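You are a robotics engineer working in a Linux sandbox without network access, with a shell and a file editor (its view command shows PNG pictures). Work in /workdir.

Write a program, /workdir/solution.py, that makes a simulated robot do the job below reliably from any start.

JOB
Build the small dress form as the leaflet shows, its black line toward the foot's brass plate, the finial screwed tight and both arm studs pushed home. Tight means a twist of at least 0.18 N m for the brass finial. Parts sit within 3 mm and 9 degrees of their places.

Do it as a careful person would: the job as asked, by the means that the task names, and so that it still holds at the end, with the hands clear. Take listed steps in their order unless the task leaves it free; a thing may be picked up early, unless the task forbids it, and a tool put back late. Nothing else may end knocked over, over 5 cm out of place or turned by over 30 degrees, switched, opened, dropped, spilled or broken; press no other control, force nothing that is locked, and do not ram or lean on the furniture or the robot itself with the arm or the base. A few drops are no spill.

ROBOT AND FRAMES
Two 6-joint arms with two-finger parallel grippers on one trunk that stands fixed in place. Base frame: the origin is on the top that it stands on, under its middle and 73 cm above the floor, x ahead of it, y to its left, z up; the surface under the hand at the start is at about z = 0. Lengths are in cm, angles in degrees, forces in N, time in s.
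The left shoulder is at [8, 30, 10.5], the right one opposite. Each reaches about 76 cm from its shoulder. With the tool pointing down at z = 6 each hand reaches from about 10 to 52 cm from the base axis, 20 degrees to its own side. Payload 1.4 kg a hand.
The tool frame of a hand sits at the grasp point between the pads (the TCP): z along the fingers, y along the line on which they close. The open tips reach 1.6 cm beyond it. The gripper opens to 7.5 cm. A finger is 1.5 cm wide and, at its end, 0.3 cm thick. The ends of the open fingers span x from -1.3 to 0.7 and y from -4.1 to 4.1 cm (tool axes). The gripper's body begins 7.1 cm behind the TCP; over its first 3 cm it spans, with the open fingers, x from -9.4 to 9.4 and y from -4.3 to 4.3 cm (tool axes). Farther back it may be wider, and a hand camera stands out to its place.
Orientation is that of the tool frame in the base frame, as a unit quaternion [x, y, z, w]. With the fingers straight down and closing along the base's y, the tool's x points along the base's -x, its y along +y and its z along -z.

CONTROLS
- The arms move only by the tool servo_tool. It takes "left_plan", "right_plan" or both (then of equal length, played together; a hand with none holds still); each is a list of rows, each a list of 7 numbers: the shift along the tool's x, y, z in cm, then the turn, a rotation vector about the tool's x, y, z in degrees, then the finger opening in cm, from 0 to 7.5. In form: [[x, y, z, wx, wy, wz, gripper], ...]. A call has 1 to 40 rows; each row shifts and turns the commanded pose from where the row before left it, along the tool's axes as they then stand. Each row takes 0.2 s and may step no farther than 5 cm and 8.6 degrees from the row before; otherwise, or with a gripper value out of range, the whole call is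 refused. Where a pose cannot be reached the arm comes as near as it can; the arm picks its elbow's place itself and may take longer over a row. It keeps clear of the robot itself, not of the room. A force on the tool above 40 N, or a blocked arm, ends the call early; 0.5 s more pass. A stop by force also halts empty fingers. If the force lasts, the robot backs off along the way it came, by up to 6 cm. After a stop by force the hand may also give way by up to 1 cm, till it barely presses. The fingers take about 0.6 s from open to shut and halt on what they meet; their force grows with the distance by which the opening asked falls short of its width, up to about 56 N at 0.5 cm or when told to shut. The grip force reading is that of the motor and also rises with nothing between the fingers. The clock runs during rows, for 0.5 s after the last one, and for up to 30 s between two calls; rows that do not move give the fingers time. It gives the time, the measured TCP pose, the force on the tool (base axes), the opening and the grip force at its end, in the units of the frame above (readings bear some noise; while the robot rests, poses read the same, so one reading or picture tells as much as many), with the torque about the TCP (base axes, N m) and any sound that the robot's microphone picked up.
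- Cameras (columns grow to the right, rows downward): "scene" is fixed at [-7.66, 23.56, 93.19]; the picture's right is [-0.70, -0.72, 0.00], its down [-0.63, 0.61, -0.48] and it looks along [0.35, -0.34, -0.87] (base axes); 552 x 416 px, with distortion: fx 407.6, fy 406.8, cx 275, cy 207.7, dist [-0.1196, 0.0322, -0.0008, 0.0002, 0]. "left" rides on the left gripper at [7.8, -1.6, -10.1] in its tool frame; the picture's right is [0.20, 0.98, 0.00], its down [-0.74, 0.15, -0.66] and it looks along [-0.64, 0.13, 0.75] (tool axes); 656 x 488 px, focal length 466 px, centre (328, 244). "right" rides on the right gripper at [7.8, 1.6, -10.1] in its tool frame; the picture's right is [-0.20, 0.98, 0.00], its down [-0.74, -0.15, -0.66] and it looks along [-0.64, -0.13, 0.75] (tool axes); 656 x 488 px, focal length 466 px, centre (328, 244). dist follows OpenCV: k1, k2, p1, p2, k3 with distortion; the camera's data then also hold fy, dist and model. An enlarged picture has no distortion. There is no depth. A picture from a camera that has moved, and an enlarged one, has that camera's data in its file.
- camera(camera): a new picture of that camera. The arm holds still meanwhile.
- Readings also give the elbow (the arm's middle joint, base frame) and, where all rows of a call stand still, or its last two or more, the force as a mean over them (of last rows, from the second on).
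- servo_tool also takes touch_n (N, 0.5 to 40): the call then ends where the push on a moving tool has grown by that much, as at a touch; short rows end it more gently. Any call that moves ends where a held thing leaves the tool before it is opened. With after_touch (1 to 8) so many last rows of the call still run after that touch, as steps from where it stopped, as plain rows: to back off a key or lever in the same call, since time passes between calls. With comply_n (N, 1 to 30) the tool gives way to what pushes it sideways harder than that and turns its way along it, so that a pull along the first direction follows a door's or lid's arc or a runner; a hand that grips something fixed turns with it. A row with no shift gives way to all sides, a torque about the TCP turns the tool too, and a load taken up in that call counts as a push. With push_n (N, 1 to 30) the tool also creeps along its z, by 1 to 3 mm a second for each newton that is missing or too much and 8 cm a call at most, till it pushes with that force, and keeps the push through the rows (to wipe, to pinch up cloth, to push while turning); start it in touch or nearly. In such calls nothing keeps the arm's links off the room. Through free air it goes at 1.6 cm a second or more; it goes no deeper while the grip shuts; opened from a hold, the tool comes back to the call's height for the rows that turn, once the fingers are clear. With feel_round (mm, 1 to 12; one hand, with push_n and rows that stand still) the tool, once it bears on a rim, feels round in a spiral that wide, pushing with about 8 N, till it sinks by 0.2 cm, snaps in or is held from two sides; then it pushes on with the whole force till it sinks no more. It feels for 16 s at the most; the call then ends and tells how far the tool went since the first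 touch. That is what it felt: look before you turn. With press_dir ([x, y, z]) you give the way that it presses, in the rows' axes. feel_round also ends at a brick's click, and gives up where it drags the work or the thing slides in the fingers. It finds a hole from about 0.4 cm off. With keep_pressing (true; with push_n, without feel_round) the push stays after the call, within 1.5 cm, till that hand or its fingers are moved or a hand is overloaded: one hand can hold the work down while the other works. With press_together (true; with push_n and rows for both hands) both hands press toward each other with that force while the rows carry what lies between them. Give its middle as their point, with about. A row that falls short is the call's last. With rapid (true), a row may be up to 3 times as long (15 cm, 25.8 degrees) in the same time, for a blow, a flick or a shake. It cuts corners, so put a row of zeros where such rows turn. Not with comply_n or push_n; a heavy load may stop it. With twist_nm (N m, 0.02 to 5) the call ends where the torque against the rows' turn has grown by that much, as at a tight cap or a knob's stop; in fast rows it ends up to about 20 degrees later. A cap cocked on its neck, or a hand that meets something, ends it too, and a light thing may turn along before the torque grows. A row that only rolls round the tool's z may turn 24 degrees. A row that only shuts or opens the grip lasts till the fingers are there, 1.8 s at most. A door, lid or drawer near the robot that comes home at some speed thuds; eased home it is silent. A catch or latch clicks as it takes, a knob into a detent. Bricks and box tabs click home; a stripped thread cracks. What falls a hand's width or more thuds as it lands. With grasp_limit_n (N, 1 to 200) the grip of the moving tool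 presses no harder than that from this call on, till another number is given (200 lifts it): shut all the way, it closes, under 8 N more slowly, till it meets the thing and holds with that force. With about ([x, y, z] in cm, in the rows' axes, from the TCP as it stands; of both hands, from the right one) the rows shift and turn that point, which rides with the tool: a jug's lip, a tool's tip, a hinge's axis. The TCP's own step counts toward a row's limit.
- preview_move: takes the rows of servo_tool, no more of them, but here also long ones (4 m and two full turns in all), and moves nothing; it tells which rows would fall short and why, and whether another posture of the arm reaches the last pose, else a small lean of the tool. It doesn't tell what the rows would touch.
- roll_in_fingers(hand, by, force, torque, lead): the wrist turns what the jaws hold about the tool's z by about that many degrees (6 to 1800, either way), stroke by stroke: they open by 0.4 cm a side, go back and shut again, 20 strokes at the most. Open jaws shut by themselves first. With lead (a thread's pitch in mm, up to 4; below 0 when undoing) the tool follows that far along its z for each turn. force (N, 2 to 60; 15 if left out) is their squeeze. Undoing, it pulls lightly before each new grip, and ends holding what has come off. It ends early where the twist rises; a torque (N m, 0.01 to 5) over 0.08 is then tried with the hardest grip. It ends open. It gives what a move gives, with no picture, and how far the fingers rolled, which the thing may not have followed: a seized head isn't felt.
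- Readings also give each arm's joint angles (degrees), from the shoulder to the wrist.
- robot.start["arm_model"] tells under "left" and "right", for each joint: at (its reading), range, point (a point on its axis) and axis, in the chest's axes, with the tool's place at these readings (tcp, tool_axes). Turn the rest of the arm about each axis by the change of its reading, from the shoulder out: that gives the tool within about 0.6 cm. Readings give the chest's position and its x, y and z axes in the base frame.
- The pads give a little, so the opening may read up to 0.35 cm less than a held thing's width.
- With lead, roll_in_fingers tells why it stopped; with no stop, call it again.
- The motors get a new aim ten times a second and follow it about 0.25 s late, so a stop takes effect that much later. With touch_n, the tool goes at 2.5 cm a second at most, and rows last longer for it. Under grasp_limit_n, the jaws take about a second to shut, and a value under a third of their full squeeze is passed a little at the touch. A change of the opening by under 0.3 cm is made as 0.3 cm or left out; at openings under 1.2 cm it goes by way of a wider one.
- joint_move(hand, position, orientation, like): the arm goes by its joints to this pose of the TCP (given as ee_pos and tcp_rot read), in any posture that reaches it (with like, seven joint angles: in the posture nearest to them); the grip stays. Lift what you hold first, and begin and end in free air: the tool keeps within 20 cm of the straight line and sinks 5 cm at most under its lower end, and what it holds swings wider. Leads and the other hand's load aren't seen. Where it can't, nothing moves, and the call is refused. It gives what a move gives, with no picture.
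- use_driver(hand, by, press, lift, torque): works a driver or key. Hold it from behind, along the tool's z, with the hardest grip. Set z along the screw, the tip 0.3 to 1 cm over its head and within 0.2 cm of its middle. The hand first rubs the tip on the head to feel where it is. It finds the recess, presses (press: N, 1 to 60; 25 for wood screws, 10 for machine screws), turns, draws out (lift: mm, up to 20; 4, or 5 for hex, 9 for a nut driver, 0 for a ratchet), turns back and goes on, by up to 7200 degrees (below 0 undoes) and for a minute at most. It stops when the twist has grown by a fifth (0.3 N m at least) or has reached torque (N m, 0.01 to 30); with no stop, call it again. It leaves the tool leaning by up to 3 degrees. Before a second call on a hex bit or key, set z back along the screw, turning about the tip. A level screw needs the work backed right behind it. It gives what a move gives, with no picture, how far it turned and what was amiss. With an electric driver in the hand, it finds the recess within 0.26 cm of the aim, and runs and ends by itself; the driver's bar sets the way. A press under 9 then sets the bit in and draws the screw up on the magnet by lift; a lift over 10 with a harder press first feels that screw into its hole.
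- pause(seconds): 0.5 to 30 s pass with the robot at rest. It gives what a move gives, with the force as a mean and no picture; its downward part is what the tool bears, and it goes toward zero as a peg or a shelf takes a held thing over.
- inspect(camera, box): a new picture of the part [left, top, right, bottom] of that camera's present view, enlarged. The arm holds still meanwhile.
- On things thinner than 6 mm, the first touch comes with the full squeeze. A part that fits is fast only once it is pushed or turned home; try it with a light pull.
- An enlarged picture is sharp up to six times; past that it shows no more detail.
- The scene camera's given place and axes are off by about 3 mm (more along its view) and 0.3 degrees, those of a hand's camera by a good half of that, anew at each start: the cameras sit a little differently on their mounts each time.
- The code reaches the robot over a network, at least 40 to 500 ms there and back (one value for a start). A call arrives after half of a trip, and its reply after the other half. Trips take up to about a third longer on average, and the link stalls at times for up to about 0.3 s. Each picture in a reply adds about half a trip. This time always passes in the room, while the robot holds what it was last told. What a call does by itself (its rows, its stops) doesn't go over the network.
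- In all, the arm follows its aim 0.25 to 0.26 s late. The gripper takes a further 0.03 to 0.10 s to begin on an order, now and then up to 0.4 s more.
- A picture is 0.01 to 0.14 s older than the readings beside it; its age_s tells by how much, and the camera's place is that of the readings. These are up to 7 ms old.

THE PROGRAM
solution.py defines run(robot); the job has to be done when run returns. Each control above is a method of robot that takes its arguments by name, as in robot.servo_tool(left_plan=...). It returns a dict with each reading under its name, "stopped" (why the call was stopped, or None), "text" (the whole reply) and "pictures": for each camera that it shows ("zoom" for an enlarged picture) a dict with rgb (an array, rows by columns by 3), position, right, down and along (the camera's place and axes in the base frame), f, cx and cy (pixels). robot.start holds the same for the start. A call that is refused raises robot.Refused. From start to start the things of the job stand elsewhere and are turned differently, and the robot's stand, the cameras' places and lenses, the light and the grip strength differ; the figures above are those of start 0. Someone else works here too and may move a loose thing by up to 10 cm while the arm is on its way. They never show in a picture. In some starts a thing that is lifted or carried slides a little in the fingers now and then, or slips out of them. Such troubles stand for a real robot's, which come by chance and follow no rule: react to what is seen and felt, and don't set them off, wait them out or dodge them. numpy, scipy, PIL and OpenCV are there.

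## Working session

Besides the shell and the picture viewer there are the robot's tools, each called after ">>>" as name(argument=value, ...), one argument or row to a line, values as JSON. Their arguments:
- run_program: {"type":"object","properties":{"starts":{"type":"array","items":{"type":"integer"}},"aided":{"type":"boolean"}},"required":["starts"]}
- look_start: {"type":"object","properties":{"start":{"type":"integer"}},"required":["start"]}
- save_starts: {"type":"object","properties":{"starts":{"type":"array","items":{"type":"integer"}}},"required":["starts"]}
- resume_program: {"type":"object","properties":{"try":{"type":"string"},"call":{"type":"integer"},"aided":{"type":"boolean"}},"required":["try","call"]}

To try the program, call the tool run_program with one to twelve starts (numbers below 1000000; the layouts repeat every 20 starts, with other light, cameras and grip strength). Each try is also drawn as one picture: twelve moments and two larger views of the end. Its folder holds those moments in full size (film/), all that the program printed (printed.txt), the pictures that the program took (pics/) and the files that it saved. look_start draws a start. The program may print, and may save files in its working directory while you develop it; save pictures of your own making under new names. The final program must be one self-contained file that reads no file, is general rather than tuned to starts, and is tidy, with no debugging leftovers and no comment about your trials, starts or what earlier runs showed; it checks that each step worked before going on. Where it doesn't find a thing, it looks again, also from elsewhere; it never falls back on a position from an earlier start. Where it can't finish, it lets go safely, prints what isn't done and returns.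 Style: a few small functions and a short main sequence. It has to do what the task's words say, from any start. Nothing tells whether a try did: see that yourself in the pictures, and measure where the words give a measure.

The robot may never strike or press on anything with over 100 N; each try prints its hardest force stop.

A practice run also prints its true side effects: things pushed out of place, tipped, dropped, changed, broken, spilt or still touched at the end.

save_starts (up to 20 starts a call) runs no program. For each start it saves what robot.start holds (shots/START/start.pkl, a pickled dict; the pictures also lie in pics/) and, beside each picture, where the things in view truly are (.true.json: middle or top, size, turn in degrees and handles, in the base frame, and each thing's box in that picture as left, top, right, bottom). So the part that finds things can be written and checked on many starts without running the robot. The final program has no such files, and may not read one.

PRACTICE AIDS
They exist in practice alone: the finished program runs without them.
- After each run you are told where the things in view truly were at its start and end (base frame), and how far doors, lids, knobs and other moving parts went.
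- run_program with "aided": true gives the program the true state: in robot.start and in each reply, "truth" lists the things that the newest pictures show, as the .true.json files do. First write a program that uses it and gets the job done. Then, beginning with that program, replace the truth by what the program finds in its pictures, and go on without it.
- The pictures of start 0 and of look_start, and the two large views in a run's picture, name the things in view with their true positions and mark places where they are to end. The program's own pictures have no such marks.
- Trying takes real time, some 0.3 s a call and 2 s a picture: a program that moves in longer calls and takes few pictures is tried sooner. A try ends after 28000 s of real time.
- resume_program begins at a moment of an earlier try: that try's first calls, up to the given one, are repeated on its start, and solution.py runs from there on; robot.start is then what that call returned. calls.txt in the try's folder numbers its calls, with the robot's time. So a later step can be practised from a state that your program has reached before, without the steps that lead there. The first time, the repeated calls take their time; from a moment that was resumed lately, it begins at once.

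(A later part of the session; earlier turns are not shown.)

```bash
cd /workdir && wc -l src/*.py solution.py && cat src/stud.py && cat src/main.py
```

```text
   378 src/arm.py
    95 src/calib.py
    97 src/dv.py
   111 src/e0.py
   210 src/find.py
   379 src/hand.py
   212 src/job.py
   136 src/kin.py
   296 src/main.py
   265 src/plan.py
   173 src/see.py
   160 src/shapes.py
   341 src/stud.py
   160 src/survey.py
    73 src/world.py
     0 src/x0.py
    20 src/x1.py
    24 src/x10.py
    12 src/x11.py
    13 src/x12.py
     6 src/x13.py
    12 src/x14.py
    12 src/x15.py
    12 src/x16.py
    14 src/x17.py
    14 src/x18.py
     5 src/x19.py
     9 src/x2.py
    15 src/x20.py
    23 src/x21.py
    26 src/x22.py
    33 src/x23.py
    10 src/x24.py
    10 src/x25.py
    19 src/x26.py
     6 src/x27.py
    15 src/x28.py
    16 src/x29.py
    37 src/x3.py
    19 src/x4.py
    14 src/x5.py
    27 src/x6.py
    31 src/x7.py
    33 src/x8.py
    16 src/x9.py
  2815 solution.py
  6404 total


# ---------------------------------------------------------------- the finial

TIGHT = 0.31
BEARING = (0, 0, -6)


def orbit_of(arm, place):
    """Grasps of the finial all round its axis, as far as the arm gets in one clockwise sweep."""
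    radial = np.degrees(np.arctan2(*(place[:3, 3] - BASE[arm.hand])[1::-1])) - heading_of(place)
    grasps = np.array([grasp_of("finial", radial + by, 62, behind=-0.7, height=1.9) for by in range(70, -71, -5)])
    good = arm.fits(place @ grasps, spare=12, opening=5.5, skip=tuple(SEATS), alone=True)
    runs = np.split(np.arange(len(good)), np.flatnonzero(np.diff(good)) + 1)
    return grasps[max(runs, key=lambda run: good[run].sum())] if good.any() else grasps[:0]


def start_finial(cell):
    """Set the finial on the column's thread and give it the first turn."""
    arm, top = fetch(cell, "finial"), cell.places["foot"] @ up(26.8)

    def at(tip, height, by):
        return pose(tip[:3, 3], top[:3, :3]) @ pose([0, 0, height], rot(2, by)) @ inv(arm.hold)

    def sight():
        tip = line_up(arm, top)
        dev_log("finial on", (arm.tool @ arm.hold - tip)[:3, 3], quiet=True)  #dev
        return tip, (arm.tool @ arm.hold - tip)[:3, 3]

    turns = np.arange(50, -61, -5)
    turns = turns[arm.joints(at(top, 1.4, turns))[1] > 8]
    rest(arm.other)
    arm.travel(at(top, 2.5, 0))
    vantage([arm.other], *watching(arm, top, at(top, 0, [turns[0], 0, turns[-1]])))
    for attempt in range(12):
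        arm.go((at(top, 1, turns[0]), 0, 5))
        tip, aside = sight()[0], 0.12 * (attempt > 1) * rot(2, 137 * attempt)[:, 0]
        for _ in range(3):
            aim = pose(aside) @ tip
            arm.settle(at(aim, 1.2, turns[0]), at(aim, 0.3, turns[0]), 0.08)
            tip, miss = sight()
            if np.hypot(*(miss - aside)[:2]) < 0.1:
                break
        arm.go((at(aim, -0.3, turns[0]), 0, 4), (at(aim, -0.5, turns[0]), (0, 0, -2.5), 4))
        if sight()[1][2] < -0.15:
            arm.go(*[(at(aim, -0.5, by), (0, 0, -3.5), 2) for by in turns])
            if sight()[1][2] < -0.38:
                let_go(arm, 5.5, top @ up(-0.6))
                return arm.go((backed(arm.aim, 3), 0, 4))
        arm.go((up(1.5) @ arm.aim, 0, 4))
    raise Trouble("the finial does not take the thread")


def go_to_finial(cell):
    """Bring the better placed hand round the finial, to the end of its sweep; returns the arm and the sweep's grasps."""
    finial = cell.places["finial"]
    arm = max(cell.arms, key=lambda arm: len(orbit_of(arm, finial)))
    grasps = orbit_of(arm, finial)
    rest(arm.other)
    arm.jaws(5.5)
    arm.travel(up(2) @ finial @ backed(grasps[len(grasps) // 2], 2))
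    arm.go(*[(finial @ grasp, 0, 1) for grasp in grasps[len(grasps) // 2:]])
    return arm, grasps


def sweep_back(arm, finial, grasps):
    """Go back round the finial with open fingers; returns its place as seen from both ends of the sweep."""
    first = arm.look()
    arm.go(*[(finial @ grasp, 0, 1) for grasp in grasps[::-1]])
    moved = triangulate([first, arm.look()], {"finial": finial}, finial[:3, 3])
    return pose((moved @ finial)[:3, 3], finial[:3, :3])


def screw_in(cell, arm, axis, grasps):
    """One clockwise stroke, bearing down to keep the foot still; at each halt, the twist beyond the free thread's."""
    arm.settle(up(0.5) @ axis @ grasps[0], axis @ grasps[0], 0.3)
    arm.jaws(0)
    arm.go((arm.aim, BEARING, 3))
    at, gain = 0, 0
    while at < len(grasps) - 1:
        part = axis @ grasps[at + 1:at + (3 if gain > 0.1 else 7)]
        arm.go(*[(tool, BEARING, 1) for tool in part], (part[-1], BEARING, 3))
        at, twist = at + len(part), arm.reply[arm.hand + "_moment"][2]
        gain = twist - np.median([free for near, free in cell.twists[:36] if abs(near - at) < 5] or 0.1)
        cell.twists.append((at, twist))
        yield gain


def watch_foot(arms, keep_off=()):
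    """Take a hand to where its camera sees the foot's brass plate."""
    foot = arms[0].places["foot"]
    return vantage(arms, "foot", apply(foot, [0, -2, 2])[0], lambda sights: 2 - 2 * sights @ foot[:3, 1], keep_off)


def follow_foot(cell, watcher):
    """Take note of how the foot has turned or slid; returns its heading."""
    before = cell.places["foot"]
    if watcher:
        locate(watcher, "foot")
    after = cell.places["foot"]
    middle = (after if gap(before, after)[0] > 1 else before)[:3, 3]
    put(cell.places, company(cell.places, "foot"), upright(middle, heading_of(after)))
    return heading_of(after)


def tighten_finial(cell):
    """Screw the finial down until the twist is well above what is asked, or so high that the whole foot turns."""
    arm, grasps = go_to_finial(cell)
    axis = cell.places["finial"]
    foot_heading = partial(follow_foot, cell, watch_foot([arm.other], axis @ grasps[::3]))
    heading, gains, tight = foot_heading(), [0, 0], False
    for _ in range(700 // len(grasps)):
        axis = sweep_back(arm, axis, grasps)
        n = len(gains)  #dev
        for gain in screw_in(cell, arm, axis, grasps):
            gains.append(gain)
            steady = np.mean(gains[-3:])
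            tight = steady > TIGHT or gain > TIGHT + 0.09 or steady > 0.15 and wrap(foot_heading() - heading) < -5
            if tight:
                break
        dev_log("stroke", axis[:3, 3], np.array(gains[n:]), cell.twists[-1][1], arm.width, truly(cell, "foot") if RAW and (tight or gain > 0.1) else "", quiet=True)  #dev
        arm.go((nudge(arm.aim, axis[:3, 3], np.array([0, 0, 0, 0, 0, 4.0 * tight])), 0, 3))
        arm.jaws(5.5)
        if tight:
            foot_heading()
            cell.places["finial"] = cell.places["foot"] @ up(SEATS["finial"])
            return arm.go((backed(arm.aim, 3), 0, 4))
    raise Trouble("the finial does not come tight")


# ---------------------------------------------------------------- the arm studs

STUD_LEAN = 12
SPINS = np.arange(-60, 61, 10)
# Ways to work a stud in: down, aside and lean.
WIGGLE = [(0, 0, (0, -6)), (0, 0, (5, -2)), (0, 0, (-5, -2)), (-0.4, 0, (0, -2)), (0, 0.5, (0, -2)),
          (0, -0.5, (0, -2)), (0, 0, (0, -2))]
PRESSERS = np.array([pose([0, 0, PIN + 0.25 + abs(slant) / 100], rot(2, roll) @ rot(1, 180 - slant)) @ pose([-0.1, 0, -1.55])
                     for roll in range(0, 360, 6) for slant in range(-24, 25, 4)])


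def stud_holes(cell):
    """Each stud's hole; the first is on the left arm's side."""
    return dict(zip(STUDS[::-1], sorted(cell.places["shoulder"] @ STUD_HOLES, key=lambda hole: -hole[1, 3])))


def spin_costs(arm, hole, grasp):
    """How awkward it is to start a stud with a grasp, for each turn of the hand about the hole's axis."""
    leaning = hole @ pose([(0, 0, -1.6), (0, 0, -1), (0, 0, 3), (-2.5, 0, 3)], rot(1, [-6, STUD_LEAN, 0, 0]))
    tools = leaning @ (spun(SPINS) @ grasp)[:, None]
    return 2 * strain(arm, tools, 3.5, ("shoulder", "bust", "neck", *STUDS)) + np.abs(SPINS) / 200


def starting_grips(cell, hole):
    return [grip for arm in cell.arms for tilt in (56, 45, 32)
            for grip in stud_grips(arm, 0, tilt, spin_costs(arm, hole, stud_grasp(0, tilt)).min())]


def bare_hole(views, hole, least=0.8):
    """Where the views that face a stud hole show it; None if they show no hole."""
    views = [view for view in views if unit(view.eye - hole[:3, 3]) @ hole[:3, 2] > 0.4]
    with suppress(Lost):
        return pose((triangulate(views, {"hole": hole}, hole[:3, 3], least, (*SEATS, *STUDS)) @ hole)[:3, 3], hole[:3, :3])


def sight_hole(arm, hole):
    """Look past the stud in the hand at its hole."""
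    tool = hole @ up(2.5) @ inv(arm.hold)
    arm.go((pose(2.5 * (tool @ arm.mount)[:3, 1]) @ tool, 0, 6))
    views = both_views(arm, side_on=True)
    with suppress(Lost):
        hole = pose((triangulate(views, stack(arm.places), hole[:3, 3]) @ hole)[:3, 3], hole[:3, :3])
    seen = bare_hole(views[:1], hole, 0.68)
    return hole if seen is None else seen


def stud_leg(arm, mouth, height, down=0.0, side=0.0, lean=(0, -2), push=0.0, rows=4):
    return mouth @ pose([down, side, height], turn([*lean, 0])) @ inv(arm.hold), -push * mouth[:3, 2], rows


def holds_hand(arm, mouth):
    """Wiggle a stud into the hole under its tip. If it is in, it keeps the hand from going up or down: returns that height."""
    leg, heights = partial(stud_leg, arm, mouth), []
    arm.go(*[leg(-1.8, *way, 3) for way in WIGGLE])
    for down in (1, -1):
        arm.go(leg(-1.3, down, push=1.5, rows=7))
        heights.append((arm.tool @ arm.hold - mouth)[2, 3])
    arm.go(leg(-1.3, push=1.5))
    dev_log("caught", np.array(heights), true_studs(arm), quiet=True)  #dev
    if np.ptp(heights) < 0.22 and -1.2 < np.mean(heights) < 0.45:
        return np.mean(heights)


def work_in(arm, mouth, hole):
    """Work a stud in and make good how it has swung in the fingers; returns whether it is in.

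    A stud that is in is not drawn back for another try, as it would drag the form along."""
    leg, height = partial(stud_leg, arm, mouth), None
    with suppress(OutOfReach, Lost):
        for tolerance in (0.5, 0.65, 0.8, 0.8):
            height = holds_hand(arm, mouth)
            if height is None:
                return False
            if height < -0.2:
                holds = swing(np.arange(-20, 21)) @ arm.hold
                arm.hold = holds[np.abs((arm.tool @ (holds - arm.hold))[:, 2, 3] + height).argmin()]
                continue
            miss = (inv(line_up(arm, hole)) @ arm.tool @ arm.hold)[:2, 3]
            dev_log("miss", miss, quiet=True)  #dev
            if np.hypot(*miss) < tolerance:
                break
        arm.go(*[leg(-1.8, *way, 3) for way in WIGGLE], leg(-1.3, -0.1, push=0.5))
    return height is not None


def start_stud(cell, name):
    """Get a stud far enough into its hole to stay: lean it, slide it down over the hole and work it in."""
    arm, leaning = fetch(cell, name, starting_grips(cell, stud_holes(cell)[name])), (0, STUD_LEAN)
    for asides in ((0, 0), (0.2, -0.2), (0.4, -0.4), (0, 0.2, -0.2)):
        follow_foot(cell, watch_foot([arm.other], [arm.tool]))
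        hole = stud_holes(cell)[name]
        costs, leg = spin_costs(arm, hole, inv(arm.hold)), partial(stud_leg, arm, hole)
        if costs.min() == np.inf:
            raise Trouble(f"{name} is held the wrong way for its hole")
        arm.hold = arm.hold @ spun(-SPINS[costs.argmin()])
        rest(arm.other)
        arm.travel(leg(3, -2)[0])
        vantage([arm.other], *watching(arm, hole, [leg(3, -2)[0], leg(-1.8)[0], leg(1, lean=leaning)[0]]))
        for aside in asides:
            hold, mouth = arm.hold, sight_hole(arm, hole) @ pose([0, aside, 0])
            if gap(hold, arm.hold)[1] > 10:
                break
            arm.settle(*[stud_leg(arm, mouth, height, -0.5, 0, leaning)[0] for height in (1.5, 0.6)])
            dev_log("hole", (inv(hole) @ mouth)[:3, 3], true_studs(cell), quiet=True)  #dev
            mouth = mouth @ up(-(inv(hole) @ mouth)[2, 3])
            leg = partial(stud_leg, arm, mouth)
            arm.go(leg(-1, -0.5, 0, leaning, 1, 7), leg(-1.1, 0.8, 0, leaning, 1.5, 9),
                   leg(-1.3, 0.4, 0, (3, 6), 1.5), leg(-1.5, 0.1, 0, (-3, 0), 2))
            if work_in(arm, mouth, hole):
                arm.go((arm.tool, 0, 3))
                let_go(arm, 3.5, hole @ up(-0.4))
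                return arm.go((pose(3.5 * hole[:3, 2]) @ arm.aim, 0, 6))
            arm.go(leg(2, rows=6))
        arm.go((pose(3 * hole[:3, 2]) @ arm.aim, 0, 4))
    raise Trouble(f"{name} does not go into its hole")


def best_presser(arm, hole):
    """The grip in line with a hole under which the arm's joints bend least when it presses."""
    tools = hole @ up(np.array([-2.6, 3.6])) @ PRESSERS[:, None]
    q, reach = arm.joints(tools)
    good = np.flatnonzero(reach.min(1) > 6)
    moved = forward(arm.hand, q[good, :1] + 0.01 * np.eye(7, 6, -1)) @ [0, 0, 1.6, 1]
    levers = (moved[:, 1:] - moved[:, :1]) @ hole[:, 2] / np.radians(0.01)
    costs = (levers**2 / arm.GAINS).sum(1) / 10 + (1 - reach[good].min(1) / 15).clip(0)
    for k in np.argsort(costs)[:10]:
        if strain(arm, tools[good[k], None], 3.6, ("shoulder", "bust", *STUDS))[0] < np.inf:
            return Grip(arm, PRESSERS[good[k]], 3.6, costs[k])
    return Grip(arm, None, 0, np.inf)


def sight_stud(arm, name, stud, hole):
    """Where a stud sits in its hole, or with no name where one would sit if it were sunk flush."""
    view, face = arm.look(), stud @ up(PIN + 0.25)
    bare = bare_hole([view], hole if name else face)
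    if bare is None and name:
        moved = triangulate([view], {name: stud}, face[:3, 3], 0, SEATS)
        return pose((moved @ face - face)[:3, 3]) @ stud
    if name:
        arm.places[name] = settled(name, hole @ up(4))
        raise Lost(name)
    return stud if bare is None else bare @ up(-PIN - 0.25)


def face_hole(arm, hole, name):
    """Bring a hand before the stud in a hole, or shut before the bare hole; returns its poses at the touch and at the end."""
    home, grip = hole @ up(-PIN if name else -PIN - 0.25), best_presser(arm, hole)
    if grip.grasp is None:
        raise OutOfReach(f"the {arm.hand} hand cannot press on the form's side")
    stud = arm.places.get(name, home)
    arm.jaws(grip.opening if name else 0)
    arm.travel(hole @ up(3.6) @ grip.grasp)
    for distance in (3, 2):
        arm.go((stud @ up(distance) @ grip.grasp, 0, 4))
        stud = sight_stud(arm, name, stud, hole)
    arm.settle(stud @ up(1.7) @ grip.grasp, stud @ up(0 if name else 0.6) @ grip.grasp)
    return stud @ grip.grasp, stud @ up((inv(stud) @ home)[2, 3]) @ grip.grasp


def press_studs(cell, force):
    """Squeeze the form between both hands, which pushes the studs in it home."""
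    holes = list(stud_holes(cell).values())
    names = [name if name in company(cell.places, "foot") else None for name in stud_holes(cell)]
    rest(cell.right)
    hands = [(arm, hole[:3, 2], *face_hole(arm, hole, name)) for arm, hole, name in zip(cell.arms, holes, names)]
    for arm in cell.arms:
        arm.jaws(0)
    for step, share in enumerate((*np.linspace(0, 1, 11), *np.linspace(0.87, 0, 8))):
< truncated lines 347-365 >
... @ home[:3, 2] + 0.1))
    if not arm:
        raise Trouble(f"no place to look at {name} from")
    view = arm.look()
    tie(view, crown(cell.places))
    spread = (*(0.08 + 0.8 * np.abs(home[:3, 2])), 2, 2, 2)
    found = fit([view], MESHES[name], [home @ up(0.4)], 1.2, spread, (name,))
    dev_fit(view, name, found)  #dev
    dev_log("stands out", NF[0], name, found.score, (inv(home) @ found.pose)[:3, 3], true_studs(cell), quiet=True)  #dev
    if found.score < 0.48:
        raise Trouble(f"cannot see how far {name} is in")
    return (inv(home) @ found.pose)[2, 3]


def fit_stud(cell, name):
    if name not in company(cell.places, "foot"):
        start_stud(cell, name)
    for force, near in ((29, 0.09), (34, 0.12), (36, 0.16), (37, 0.28)):
        follow_foot(cell, watch_foot(cell.arms))
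        press_studs(cell, force)
        left = stands_out(cell, name)
        cell.places[name] = stud_holes(cell)[name] @ up(np.clip(left, 0, 1.2) - PIN)
        if left < near:
            return
    raise Trouble(f"{name} does not go home")


# ---------------------------------------------------------------- the building site

@contextmanager
def supposing(cell, foot, without=()):
    """For planning: the form stands finished on this foot, and only the given loose parts are gone from the table."""
    real = dict(cell.places)
    cell.places.update({"foot": foot, **{name: foot @ up(SEATS[name]) for name in ("column", *without)}})
    try:
        yield
    finally:
        cell.places.clear()
        cell.places.update(real)


def site_costs(cell, foot):
    """How awkward the steps of the job would be, one after the other, with the foot at this place."""
    racked = cell.places["column"] @ symmetries("column")
    with supposing(cell, foot, LOOSE):
        holes = stud_holes(cell).values()
        yield sum(best_presser(arm, hole).cost for arm, hole in zip(cell.arms, holes))
        for name in ("shoulder", "hem plate", "stem", "finial"):
            yield min((grip.cost for grip in build_grips(cell, name, foot, False)), default=np.inf)
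        yield min((grip_cost(grip, "column", racked).min() for grip in build_grips(cell, "column", foot, False)),
                  default=np.inf)
        yield sum(min(grip.cost for grip in starting_grips(cell, hole)) for hole in holes)
        yield 2 * sum(taking_cost(cell, name) - 1 for name in STUDS)
        yield 40 / max(len(orbit_of(arm, cell.places["finial"])) + 0.1 for arm in cell.arms) - 1.8
        yield 3 * min(grip.cost for grip in build_grips(cell, "shoulder", foot))
    ends = apply(foot, [(0, 0, 1), (0, 0, 27)])
    hidden = near_sight_lines(cell.scene.eye, ends, MAST[:, :3], MAST[:, 3] + 2).any(0) | ~cell.scene.frames(ends, 20)
    yield 3 * hidden.any()


def in_the_way(cell, name, site, spots):
    """For each spot of a loose part, infinite if it is on the site or could not be taken beside the form."""
    near = np.linalg.norm((spots - site)[:, :2, 3], axis=1) - BLOCKS[name][0][2] - 6.8
    with supposing(cell, site, [other for other in LOOSE if SEATS[other] < SEATS[name]]):
        costs = taking_costs(cell, name, spots)
    return np.where((near > 1.2) & (costs < 4), 0, np.inf)


def choose_site(cell):
    """The place for the foot at which both arms get at the form best, with few parts to be cleared away."""
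    foot, options = cell.places["foot"], []
    moving = np.array([taking_cost(cell, name) for name in LOOSE]).clip(max=8)
    grid = np.mgrid[18:37:2, -16:17:2, 60:121:6].reshape(3, -1).T
    grid[:, 2] += 6 * np.fix(grid[:, 1] / 7).astype(int)
    for x, y, heading in grid[np.abs((grid - (26, 0, 90)) / (1, 1, 4)).sum(1).argsort()]:
        site = upright((x, y, 0), heading + 180 * (abs(wrap(heading - heading_of(foot))) > 90))
        if free_space(cell.places, site[:3, 3], ("foot", *LOOSE)) > 8.2:
            crowd = np.array([free_space({name: cell.places[name]}, site[:3, 3]) for name in LOOSE])
            total = 0.5 * moving[crowd < 9].sum() + 0.2 * (crowd < 12).sum()
            for cost in site_costs(cell, site):
                total += cost
                if total > min((option[0] for option in options), default=1e3):
                    break
            else:
                options.append((total, site))
    if not options:
        raise OutOfReach("there is no place where the arms can build the form")
    dev_log("site", options[-1][0], options[-1][1][:2, 3], heading_of(options[-1][1]), quiet=True)  #dev
    return options[-1][1]


def astray(place, most_shift, most_angle, spots):
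    shift, angle = gap(place, spots)
    return np.where((shift < most_shift) & (angle < most_angle), 0, np.inf)


def place_foot(cell):
    site = choose_site(cell)
    for name in LOOSE:
        place = cell.places[name]
        if in_the_way(cell, name, site, place[None])[0] and (gap(site, place)[0] < 20 or taking_cost(cell, name) < np.inf):
            bring(cell, name, lambda spots: in_the_way(cell, name, site, spots) + (16 - gap(site, spots)[0]).clip(0) / 6)
    bring(cell, "foot", partial(astray, site, 1.2, 4), [site])


def return_holder(cell):
    targets = cell.holder_place @ upright(RANDOM.uniform(-1.2, 1.2, (30, 3)), RANDOM.uniform(-7, 7, 30))
    bring(cell, "holder", partial(astray, cell.holder_place, 3.2, 18), targets)


# ---------------------------------------------------------------- the finished form

MOST_LEAN = 1.8


def lean_in(view, places, doubt):
    """How far a view shows the finial beside the foot's axis, if it shows both; doubt is that of its camera's pose."""
    view, foot, top = copy(view), places["foot"], places["neck plate"]
    base = fit([view], MESHES["foot"], nearby(view, foot), 2.5, (1, 1, doubt, 0.5 + doubt, 0.5 + doubt, 3), ("foot", "column"))
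    view.camera = (foot @ inv(base.pose) if doubt > 0.1 else pose((foot - base.pose)[:3, 3])) @ view.camera
    mesh = joined({name: inv(top) @ at for name, at in crown(places).items()})
    found = fit([view], mesh, [top], 2.5, (1, 1, doubt, 0.5, 0.5, 3), (*crown(places), "column"))
    lean = (found.pose - top)[:3, 3] * [1, 1, 0]
    dev_fit(view, "neck plate", found, mesh, (*crown(places), "column"))  #dev
    dev_log("lean", NF[0], base.score, base.seen, found.score, found.seen, lean, rotvec(inv(foot) @ base.pose), quiet=True)  #dev
    if min(base.score, found.score) > 0.3 and min(base.seen, found.seen) > 0.35 and np.linalg.norm(lean) < MOST_LEAN + doubt:
        return lean


def lean_from_above(cell):
    points = apply(cell.places["foot"], [(0, 0, 27), (5, 0, 1), (-5, 0, 1), (0, 5, 1), (0, -5, 1)])
    if unit(cell.scene.eye - points[0])[2] > 0.35:
        for arm in cell.arms:
            stand_aside(arm, cell.scene.eye, points)
        return lean_in(cell.overview(points[:3]), cell.places, 0.02)


def lean_from_sides(cell):
    """The lean by views of the hands' cameras from different sides, each trusted across its line of sight."""
    ends, ways, leans = apply(cell.places["foot"], [(0, 0, 28), (0, 0, -3)]), np.zeros((0, 3)), []
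    for _ in range(5):
        arm = vantage(cell.arms, "foot", ends, lambda sights: 5 * np.square(np.cross(sights, [0, 0, 1]) @ ways.T).sum(1))
        view = arm and arm.look()
        lean = lean_in(view, cell.places, 1.0) if arm else None
        if lean is not None:
            ways = np.vstack([ways, unit(np.cross(ends[0] - view.eye, [0, 0, 1]))])
            leans.append(lean @ ways[-1])
            dev_log("across", ways[-1], leans[-1], quiet=True)  #dev
        if np.linalg.matrix_rank(ways.T @ ways, 0.45) == 2:
            break
    return np.linalg.pinv(ways, 0.3) @ leans if leans else None


def straighten(cell):
    """The column has play in the foot and can stay leaning; stand it upright by the finial."""
    for attempt in range(5):
        leans = [lean for lean in (lean_from_sides(cell), lean_from_above(cell)) if lean is not None]
        if not leans:
            return print("Cannot see whether the form stands quite upright.")
        lean, finial = np.average(leans, 0, (2, 1)[:len(leans)]), cell.places["finial"]
        dev_log("LEANS", leans)  #dev
        if np.linalg.norm(lean) < 0.32 + 0.05 * attempt:
            return
        arm, grasps = go_to_finial(cell)
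        axis, grasp = sweep_back(arm, finial, grasps), grasps[len(grasps) // 2]
        arm.go(*[(axis @ grasp, 0, 1) for grasp in grasps[:len(grasps) // 2]])
        arm.settle(up(0.5) @ axis @ grasp, axis @ grasp, 0.2)
        arm.jaws(0, 15)
        goal = pose(-lean) @ arm.tool
        for _ in range(2):
            arm.go((goal, 0, 6))
            arm.trim()
        arm.jaws(3.2)
        arm.jaws(5.5)
        arm.go((backed(arm.aim, 4), 0, 4))
    raise Trouble("the form does not stay upright")


# ---------------------------------------------------------------- the whole job

def keep_track(cell):
    """Notice the loose things at whose places the scene camera shows bare table."""
    view = View(cell.robot.camera(camera="scene")["pictures"]["scene"], cell.blocked)
    for name in ("holder", *LOOSE):
        if name in cell.places and cell.places[name][2, 3] < 0.6:
            _, y, a, b, _, _, top = BLOCKS[name][0]
            inside, around = (apply(cell.places[name], ring(z, share * a, share * b, 2) + [0, y, 0])
                              for z, share in ((top, 0.7), (0, 2.2)))
            inside, around = inside[view.shows(inside, (name,))], around[view.shows(around)]
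            if min(len(inside), len(around)) > 12:
                tints = [np.median(tint(sample(view.rgb, view.project(points))), 0) for points in (inside, around)]
                if np.linalg.norm((tints[0] - tints[1]) / TINT_SPREAD) < 0.5:
                    dev_log("gone", name, tints[0] - tints[1])  #dev
                    find_again(cell, name)


def put_aside(cell, arm):
    """Set the load down at the easiest free spot, the right way up if that can be done; the column is laid flat."""
    name, grip = arm.held, Grip(arm, inv(arm.hold), opening_for(arm.held), 0)
    for pitch in PITCHES[name][1:] if name == "column" else (*PITCHES[name], 35, 125):
        spots = free_spots(cell, name, pitch, 1000)
        costs = putting_cost(grip, name, spots) + gap(arm.tool, spots)[0] / 50
        if costs.min(initial=np.inf) < np.inf:
            if pitch:
                cell.fallen.add(name)
            return set_down(grip, spots[costs.argmin()])
    raise OutOfReach(f"no place to put the {name} down")


def come_clear(arm):
    """After a mishap, draw the hand back from whatever it stands at; a threaded load goes up off the column."""
    arm.anchor()
    if arm.held in SEATS:
        x, y, z = (inv(arm.places["foot"]) @ arm.tool @ arm.hold)[:3, 3]
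        top = 4 if np.hypot(x, y) > 3 or arm.held == "column" else 27.5
        arm.go((up(max(top + 1 - z, 0)) @ arm.aim, 0, int(2 * (top - z))))
    elif arm.room(arm.q[None])[0] < 1:
        if not arm.held and arm.width > 0.5:
            arm.jaws(arm.width + 1.5)
        ways = np.array([backed(arm.aim, 4), up(4) @ arm.aim, up(2) @ backed(arm.aim, 3)])
        if arm.held in STUDS and arm.aim[2, 3] > 15:
            ways = (arm.aim @ arm.hold @ up(3) @ inv(arm.hold))[None]
        q, reach = arm.joints(ways)
        with suppress(OutOfReach):
            arm.go((ways[np.argmax(arm.room(q) + reach.clip(max=0))], 0, 6))


def note_drop(cell, arm):
    """Take note of a load that has left the fingers; returns it in a list if it has to be looked for."""
    name, load, foot = arm.held, arm.tool @ arm.hold, cell.places.get("foot")
    arm.held, arm.weight = None, 0.0
    if name in SEATS and name != "finial":
        x, y, z = (inv(foot) @ load)[:3, 3]
        if np.hypot(x, y) < 1.5 and z < (2.8 if name == "column" else 24.8):
            cell.places[name] = foot @ up(SEATS[name])
            return []
    put(cell.places, arm.load, settled(name, load))
    cell.fallen.add(name)
    return [name]


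def recover(cell, trouble):
    """Free the hands and find what has been lost, so that the step can begin anew."""
    lost = [trouble.name] if isinstance(trouble, Lost) else []
    for arm in cell.arms:
        if arm.held:
            arm.jaws(0)
        if arm.held and arm.width < 0.5:
            lost = [name for name in lost if name != arm.held] + note_drop(cell, arm)
        come_clear(arm)
    for arm in cell.arms:
        if arm.held and (arm.held != "column" or isinstance(trouble, OutOfReach) and arm.leeway > 0.25):
            lost = [name for name in lost if name != arm.held]
            check_hold(arm)
            put_aside(cell, arm)
    for name in dict.fromkeys(lost):
        if name == "column" and name in cell.places and len(company(cell.places, name)) == 1:
            find_column(cell)
        elif name in cell.places:
            find_again(cell, name)


def persist(cell, step, *names):
    """Carry out a step. After a mishap put things in order and begin it again; for lack of room, with smaller margins."""
    trouble, leeway, patience = None, 0.0, 12
    while patience > 0:
        cell.left.leeway = cell.right.leeway = leeway
        try:
            if trouble:
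                recover(cell, trouble)
            keep_track(cell)
            for name in sorted(cell.fallen - {"column"}):
                stand_up(cell, name)
            return step(cell, *names)
        except Exception as error:
            trouble, leeway = error, min(leeway + 0.25 * isinstance(error, OutOfReach), 1)
            patience -= 4 if isinstance(error, Missing) else 1
            print(f"Mishap: {error}.")
            dev_trouble(cell, trouble)  #dev
    raise Trouble(str(trouble))


def withdraw(cell):
    """Put down whatever the hands hold and fold the arms back."""
    with suppress(Trouble):
        for arm in cell.arms:
            come_clear(arm)
            if arm.held:
                put_aside(cell, arm)
    for arm in cell.arms:
        with suppress(Trouble):
            rest(arm)


STEPS = {
    "find the parts": (survey,),
    "place the foot": (place_foot,),
    "set the column": (set_column,),
    **{f"thread the {name}": (thread, name) for name in list(SEATS)[1:-1]},
    "start the finial": (start_finial,),
    "tighten the finial": (tighten_finial,),
    **{f"push {name} home": (fit_stud, name) for name in STUDS},
    "leave the holder at its place": (return_holder,),
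    "stand the form upright": (straighten,),
}


def run(robot):
    cell, todo = Cell(robot), dict(STEPS)
    cell = start(robot); todo = {k: v for k, v in todo.items() if k not in cell.__dict__.setdefault("done", [])}  #dev
    try:
        for title, step in list(todo.items()):
            persist(cell, *step)
            del todo[title]
            print(f"Done: {title}.")
            cell.done.append(title); checkpoint(cell, "%02d" % len(cell.done))  #dev
        print("The dress form is built.")
    except Trouble as trouble:
        print(f"Stopped: {trouble}. Not done: {', '.join(todo)}.")
    withdraw(cell)
    dev_end(cell)  #dev
```

```bash
cd /workdir && cat tools/rec.py && cat src/job.py
```

```text
# rebuild calibration and views from the pictures of a tidy run
exec(open('/workdir/tools/off.py').read())
def recpic(run,n):
    f=glob.glob(f'/workdir/runs/{run}/pics/{n:03}_*.json')[0];j=json.load(open(f));j={k:np.array(v) if isinstance(v,list) else v for k,v in j.items()}
    j['rgb']=np.array(Image.open(f[:-4]+'png').convert('RGB'));return f.split('_')[-1][:-5],j
def recnums(run,kinds=('left','right')):
    return sorted(int(os.path.basename(f).split('_')[0]) for f in glob.glob(f'/workdir/runs/{run}/pics/*.json') if f.split('_')[-1][:-5] in kinds)
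def recview(c,run,n,width=7.5):
    h,j=recpic(run,n);a=getattr(c,h);T=View(j).camera@inv(mount0(h) if a.given_mount is None else a.given_mount)
    rep=dict(a.reply,**{h+'_ee_pos':T[:3,3],h+'_tcp_rot':Rotation.from_matrix(T[:3,:3]).as_quat(),h+'_grip_width':width})
    a.reply=rep;c.robot.camera=lambda camera:dict(pictures={h:j});return a,a.look()
def given(s,h):
    r=pickle.load(open(f'/workdir/shots/{s%20}/start.pkl','rb'));return inv(pose(r[h+'_ee_pos'],Rotation.from_quat(r[h+'_tcp_rot']).as_matrix()))@View(r['pictures'][h]).camera
def recell(run,cache=True):
    s=int(run.split('start')[1]);rep={}
    for k in('left','right'):
        T=forward(k,np.array([25 if k=='left' else -25,-50,120,10,0,0.]));rep.update({k+'_ee_pos':T[:3,3],k+'_tcp_rot':Rotation.from_matrix(T[:3,:3]).as_quat(),k+'_grip_width':7.5})
    v=View(recpic(run,1)[1]);v.reply=rep;c=offcell(v);c.places.update(layout(s%20));c.places.update({n:c.places['holder']@a for n,a in RACKED.items()})
    c.fallen=set();c.twists=[];c.holder_place=c.places['holder']
    c.top=cv2.convexHull(np.array([p[:2,3] for p in c.places.values()]+[b[:2] for b in BASE.values()],'f4'))
    f=f'/workdir/runs/{run}/cal.pkl'
    if cache and os.path.exists(f):
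        for a,d in zip(c.arms,pickle.load(open(f,'rb'))): a.__dict__.update(d)
        return c
    for a in c.arms:
        a.given_mount=a.mount=given(s,a.hand);N=[n for n in recnums(run,(a.hand,)) if n>0]
        other=[n for n in recnums(run,(a.other.hand,)) if n>N[0]];N=[n for n in N if n<(other[0] if a.hand=='left' else N[0]+50)][:14]
        calibrate_mount(a,[recview(c,run,N[0])[1]]);V=[];S=[];cov=np.diag(ERROR_SPREAD**2)
        for n in N[1:]:
            V.append(recview(c,run,n)[1])
            if len(V)==2: calibrate_mount(a,V)
            S+=sights_in(a,V[-1],cov);cov,ag=solve_errors(a,S)
            if len(ag)>=14 and len({tuple(x[0]) for x in ag})>=7: break
        a.doubt=0;a.reply=rep;print(run,a.hand,N,len(S),len(ag),a.errors)
    pickle.dump([{k:getattr(a,k) for k in('errors','mount','given_mount','doubt')} for a in c.arms],open(f,'wb'));return c
def build(c,x,y,h,studs=()):
    foot=upright((x,y,0),h);c.places.update({'foot':foot,**{n:foot@up(z) for n,z in SEATS.items()}})
    for n in studs: c.places[n]=stud_holes(c)[n]@up(-PIN)
FEET={240:(27.1,-.5,-102),241:(19.6,1.9,104),243:(19.8,1.5,102),244:(28.6,-1.9,-73),245:(25.5,2.5,81),246:(20.1,2.6,-92),247:(19.1,3.9,91),248:(28.3,-2,103),250:(33.4,16.3,122),251:(20.6,-1.3,-101)}


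# ---------------------------------------------------------------- fitting parts together

# The parts that sit so low that the hand has to swing back for its body to pass beside the column.
SWUNG = ("hem plate", "hip", "waist")
SWING = swing(-11)


def mate(arm, mouth, inward, side, lean=(10, 9), begin=(0.42, 0.4), play=0.0, eased=0.1):
    """Start a square peg in its slot: lean one corner in, slide it into the slot's corner and straighten.

    inward is 1 when the arm holds the peg and -1 when it holds the slot; play is how far the other part gives;
    eased is the share of the push that stays on for each step of the slide. Returns whether the load has sunk in."""
    corner = inward * np.array(side)
    leaning = np.multiply(lean, [-side[1], side[0]])

    def leg(slide, share, height, down, across=(0, 0), twist=0.0, rows=3):
        tool = mouth @ pose([*(slide * corner), height], turn([*(share * leaning), twist])) @ inv(arm.hold)
        force = mouth[:3, :3] @ [*(1.3 * corner * across), -3 * down]
        return tool, np.r_[force, np.cross(tool[:3, :3] @ arm.hold[:3, 3], force) / 100], rows

    near, far = -np.array(begin), play + 0.3
    arm.settle(leg(near, 1, 2 - inward / 2, 0)[0], leg(near, 1, 1.15 - 0.55 * inward, 0)[0])
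    for legs in ([leg(near, 1, 0, 0, rows=5), leg(near, 1, 0, 1, rows=2)],
                 [leg(near + step * (far - near), 1, -0.1, down, 0.7 * step, rows=2)
                  for step in (0.25, 0.5, 0.75, 1) for down in (eased, 1)],
                 [leg(far, 1, -0.2, 1, (1, 0), 3), leg(far, 1, -0.3, 1, (0, 1), -3), leg(far, 1, -0.3, 1, (0.4, 0.4))],
                 [leg(play, 0.4, -0.4, 1, (0.3, 0.3), 2), leg(play / 2, 0, -0.7, 1, twist=-2), leg(0, 0, -1.4, 1)]):
        arm.go(*legs)
        dev_log("  mate", (inv(mouth) @ arm.tool @ arm.hold)[:3, 3], rotvec(inv(mouth) @ arm.tool @ arm.hold), quiet=True)  #dev
    return (inv(mouth) @ arm.tool @ arm.hold)[2, 3] < -0.7


def swing_back(arm, by):
    """Turn the hand round a load that is held fast elsewhere, which pivots in a light grip."""
    arm.jaws(0, 10)
    arm.go((arm.aim @ by, arm.force, 8))
    arm.hold = inv(by) @ arm.hold


def undo_swing(arm, hold):
    """Make good how far a load that stands on its end has swung between the pads from an earlier hold."""
    look_at_load(arm, arm.other.look())
    swung = rotvec(arm.hold @ inv(hold))[1]
    if abs(swung) > 7:
        dev_log("swing back", swung)  #dev
        swing_back(arm, swing(swung))
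        arm.jaws(0)


def corners_in_reach(arm, mouth, grasp):
    """The corners toward which the arm can lean a part over a mouth, easiest first, with its poses and room to spare."""
    sides = np.array([(1, 1), (-1, -1), (1, -1), (-1, 1)])
    leaning = mouth @ pose([0, 0, 1], turn(11 * np.c_[-sides[:, 1], sides[:, 0], np.zeros(4)])) @ grasp
    q, reach = arm.joints(leaning)
    room = arm.room(q, 1.0, ("column", *company(arm.places, "foot")), low=True, alone=True)
    reach = np.where(room > 0.3, reach, reach.clip(max=0))
    order = np.argsort(-reach)[:max((reach > 6).sum(), 1)]
    return sides[order], [mouth @ up(2) @ grasp, *leaning[order]], reach.max()


def join(arm, mouth, inward, *earlier, **how):
    """Line the load up with a thing's mouth and start it there, trying each corner in turn."""
    hover, hold, tried = mouth @ up(2 - inward / 2), arm.hold, []
    rest(arm.other)
    arm.travel(up(1.5) @ hover @ inv(hold))
    vantage([arm.other], *watching(arm, mouth, corners_in_reach(arm, mouth, inv(hold))[1]))
    dev_log("join", arm.hand, arm.held, quiet=True)  #dev
    for _ in range(10):
        arm.go((hover @ inv(arm.hold), 0, 5))
        found = line_up(arm, mouth, *earlier)
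        tried.append(min(corners_in_reach(arm, mouth, inv(arm.hold))[0].tolist(), key=tried.count))
        started = sunk = mate(arm, found, inward, tried[-1], **how)
        if arm.held == "neck plate" or arm.held == "column" and sunk:
            found = line_up(arm, mouth, *earlier)
            x, y, depth = (found - arm.tool @ arm.hold)[:3, 3]
            started = depth > 0.27 and np.hypot(x, y) < 1.2
            dev_log("seen in", arm.held, x, y, depth, quiet=True)  #dev
        if arm.held == "column" and started == sunk:
            undo_swing(arm, hold)
        if started:
            dev_log("joined", arm.held, tried, quiet=True)  #dev
            return found
    raise Trouble(f"the {arm.held} does not go on")


def lower(arm, seat, push=3.0):
    """Slide the load down to its seat, rocking it where it binds."""
    before = np.inf
    for _ in range(12):
        height = (arm.tool @ arm.hold - seat)[2, 3]
        dev_log("  lower", (inv(seat) @ arm.tool @ arm.hold)[:3, 3], rotvec(inv(seat) @ arm.tool @ arm.hold), quiet=True)  #dev
        if height < 0.7 and before <= 4:
            return
        goal, rock = max(height - 4, 0), 2.5 * (height > before - 0.5)
        ways = [(rock, 0, 0), (0, rock, rock), (-rock, 0, 0), (0, -rock, -rock)] * bool(rock) + [(0, 0, 0)]
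        force = (0, 0, -push if goal == 0 else -1)
        arm.go(*[(seat @ pose([0, 0, goal], turn(way)) @ inv(arm.hold), force, 3 if rock else 8) for way in ways])
        before = height
    raise Trouble(f"the {arm.held} does not slide down to its seat")


def build_grips(cell, name, foot, thorough=True):
    """The grips with which an arm can put a part on the form; thorough also asks how well the other arm could watch."""
    if name == "column":
        slants = [(tilt, -0.45, height) for tilt, height in ((58, 4.6), (58, 7), (66, 6.5), (66, 9), (76, 9), (76, 12))]
        stages, opening = [1.4, 3.4, 9], 4.5
        if toppled(name, cell.places[name]):
            slants, opening = [(tilt, -0.25, height) for height in (7.5, 9) for tilt in (58, 66, 76)], 3.0
    else:
        slants = [(55, 0, 3.3) if name == "stem" else (45, 0.15 if "plate" in name else 0.3, None)]
        stages, opening = [SEATS[name], (SEATS[name] + 26) / 2, 26, 29.5], opening_for(name)
    grips, mouth = [], foot @ up(3.38 if name == "column" else 25.4)
    for arm in cell.arms:
        for rank, (tilt, behind, height) in enumerate(slants):
            grasps = np.array([grasp_of(name, heading, tilt, 0, behind, height) for heading in headings_of(name)])
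            tools = foot @ up(np.array(stages)) @ grasps[:, None]
            if name in SWUNG:
                tools[:, :2] = tools[:, :2] @ SWING
            tools = np.concatenate([tools, backed(tools[:, :1], 4)], 1)
            costs = strain(arm, tools, opening, (name, *company(cell.places, "foot")))
            if name in ROUND:
                costs[costs.argsort()[1:]] = np.inf
            for grasp, cost in zip(grasps[costs < np.inf], costs[costs < np.inf]):
                _, leaning, spare = corners_in_reach(arm, mouth, grasp)
                watched = outlook(arm.other, *watching(arm, mouth, leaning))[0] if thorough else 0
                cost += max(1 - spare / 20, 0) + np.clip(watched - 4, 0, 6) / 2
                grips.append(Grip(arm, grasp, opening, 2 * cost + rank / 2))
    return grips


def fetch(cell, name, grips=None):
    """Take a part with a grip for building, after handing it over the table to where that is possible."""
    for arm in cell.arms:
        if arm.held == name:
            return arm
    turns, grips = symmetries(name), grips or build_grips(cell, name, cell.places["foot"])
    if not grips:
        raise OutOfReach(f"no arm can put the {name} on the form")

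    def costs(spots):
        places = (spots[:, None] @ turns).reshape(-1, 4, 4)
        return np.array([grip_cost(grip, name, places).reshape(len(spots), -1) for grip in grips])

    if "holder" in company(cell.places, name):
        present(cell, name, table_grips(cell, name) if name in STUDS else grips)
    for _ in range(2):
        sure = name not in LINED or find_line(cell, name)
        bring(cell, name, lambda spots: costs(spots).min((0, 2)))
        if sure:
            break
    else:
        raise Trouble(f"cannot make out the black line of the {name}")
    here = costs(cell.places[name][None])[:, 0]
    grip, by = np.unravel_index(here.argmin(), here.shape)
    cell.places[name] = cell.places[name] @ turns[by]
    take(grips[grip], name)
    checkpoint(cell, "took " + name)  #dev
    return grips[grip].arm


def seat_load(arm, seat, opening):
    """Lower the load to its seat and let go; take hold again if the camera shows it hanging above."""
    name, place = arm.held, arm.places["foot"] @ up(SEATS[arm.held])
    for _ in range(3):
        lower(arm, seat)
        let_go(arm, opening, place)
        arm.go((backed(arm.aim, 4), 0, 5))
        view = arm.look()
        found = fit([view], MESHES[name], [seat], 1.5, (0.25, 0.25, 0.6, 1.5, 1.5, 3), (name,))
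        dev_fit(view, name, found)  #dev
        dev_log("seated", NF[0], name, found.score, (found.pose - seat)[:3, 3], quiet=True)  #dev
        if found.score < 0.45 or (found.pose - seat)[2, 3] < 0.8:
            return
        arm.go((backed(arm.aim, -4), 0, 5))
        arm.places[name] = found.pose
        shut_on(arm, name)
    raise Trouble(f"the {name} does not stay on its seat")


def look_ahead(arm, mouth):
    """Yields a view of a mouth from a little way back, as it is out of the picture from right above."""
    tool = mouth @ inv(arm.hold)
    across = tool[:3, 1]
    tools = np.array([nudge(tool, mouth[:3, 3], np.r_[np.cross([0, 0, back], across), 13 * across]) for back in (8, 10, 6)])
    rest(arm.other)
    for tool in tools[arm.fits(tools)][:1]:
        arm.travel(tool)
        yield arm.look()


def set_column(cell):
    if "column" in company(cell.places, "foot"):
        return
    arm, mouth = fetch(cell, "column"), cell.places["foot"] @ up(3.38)
    mouth = join(arm, mouth, 1, *look_ahead(arm, mouth))
    seat_load(arm, pose(mouth[:3, 3], rot(2, heading_of(mouth))) @ up(SEATS["column"] - 3.38), 4.5)


def thread(cell, name):
    if name in company(cell.places, "foot"):
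        return
    arm, foot = fetch(cell, name), cell.places["foot"]
    begin = (0.35, 0.3) if name in ROUND else (0.3, 0.12)
    mouth = join(arm, foot @ up(25.4), -1, lean=(9, 7), begin=begin, play=1.2, eased=1)
    seat = pose([*foot[:2, 3], mouth[2, 3] - 25.4 + SEATS[name]], foot[:3, :3])
    rest(arm.other)
    if name in SWUNG:
        lower(arm, up(21 - SEATS[name]) @ seat, 0)
        swing_back(arm, SWING)
    seat_load(arm, seat, opening_for(name))
```

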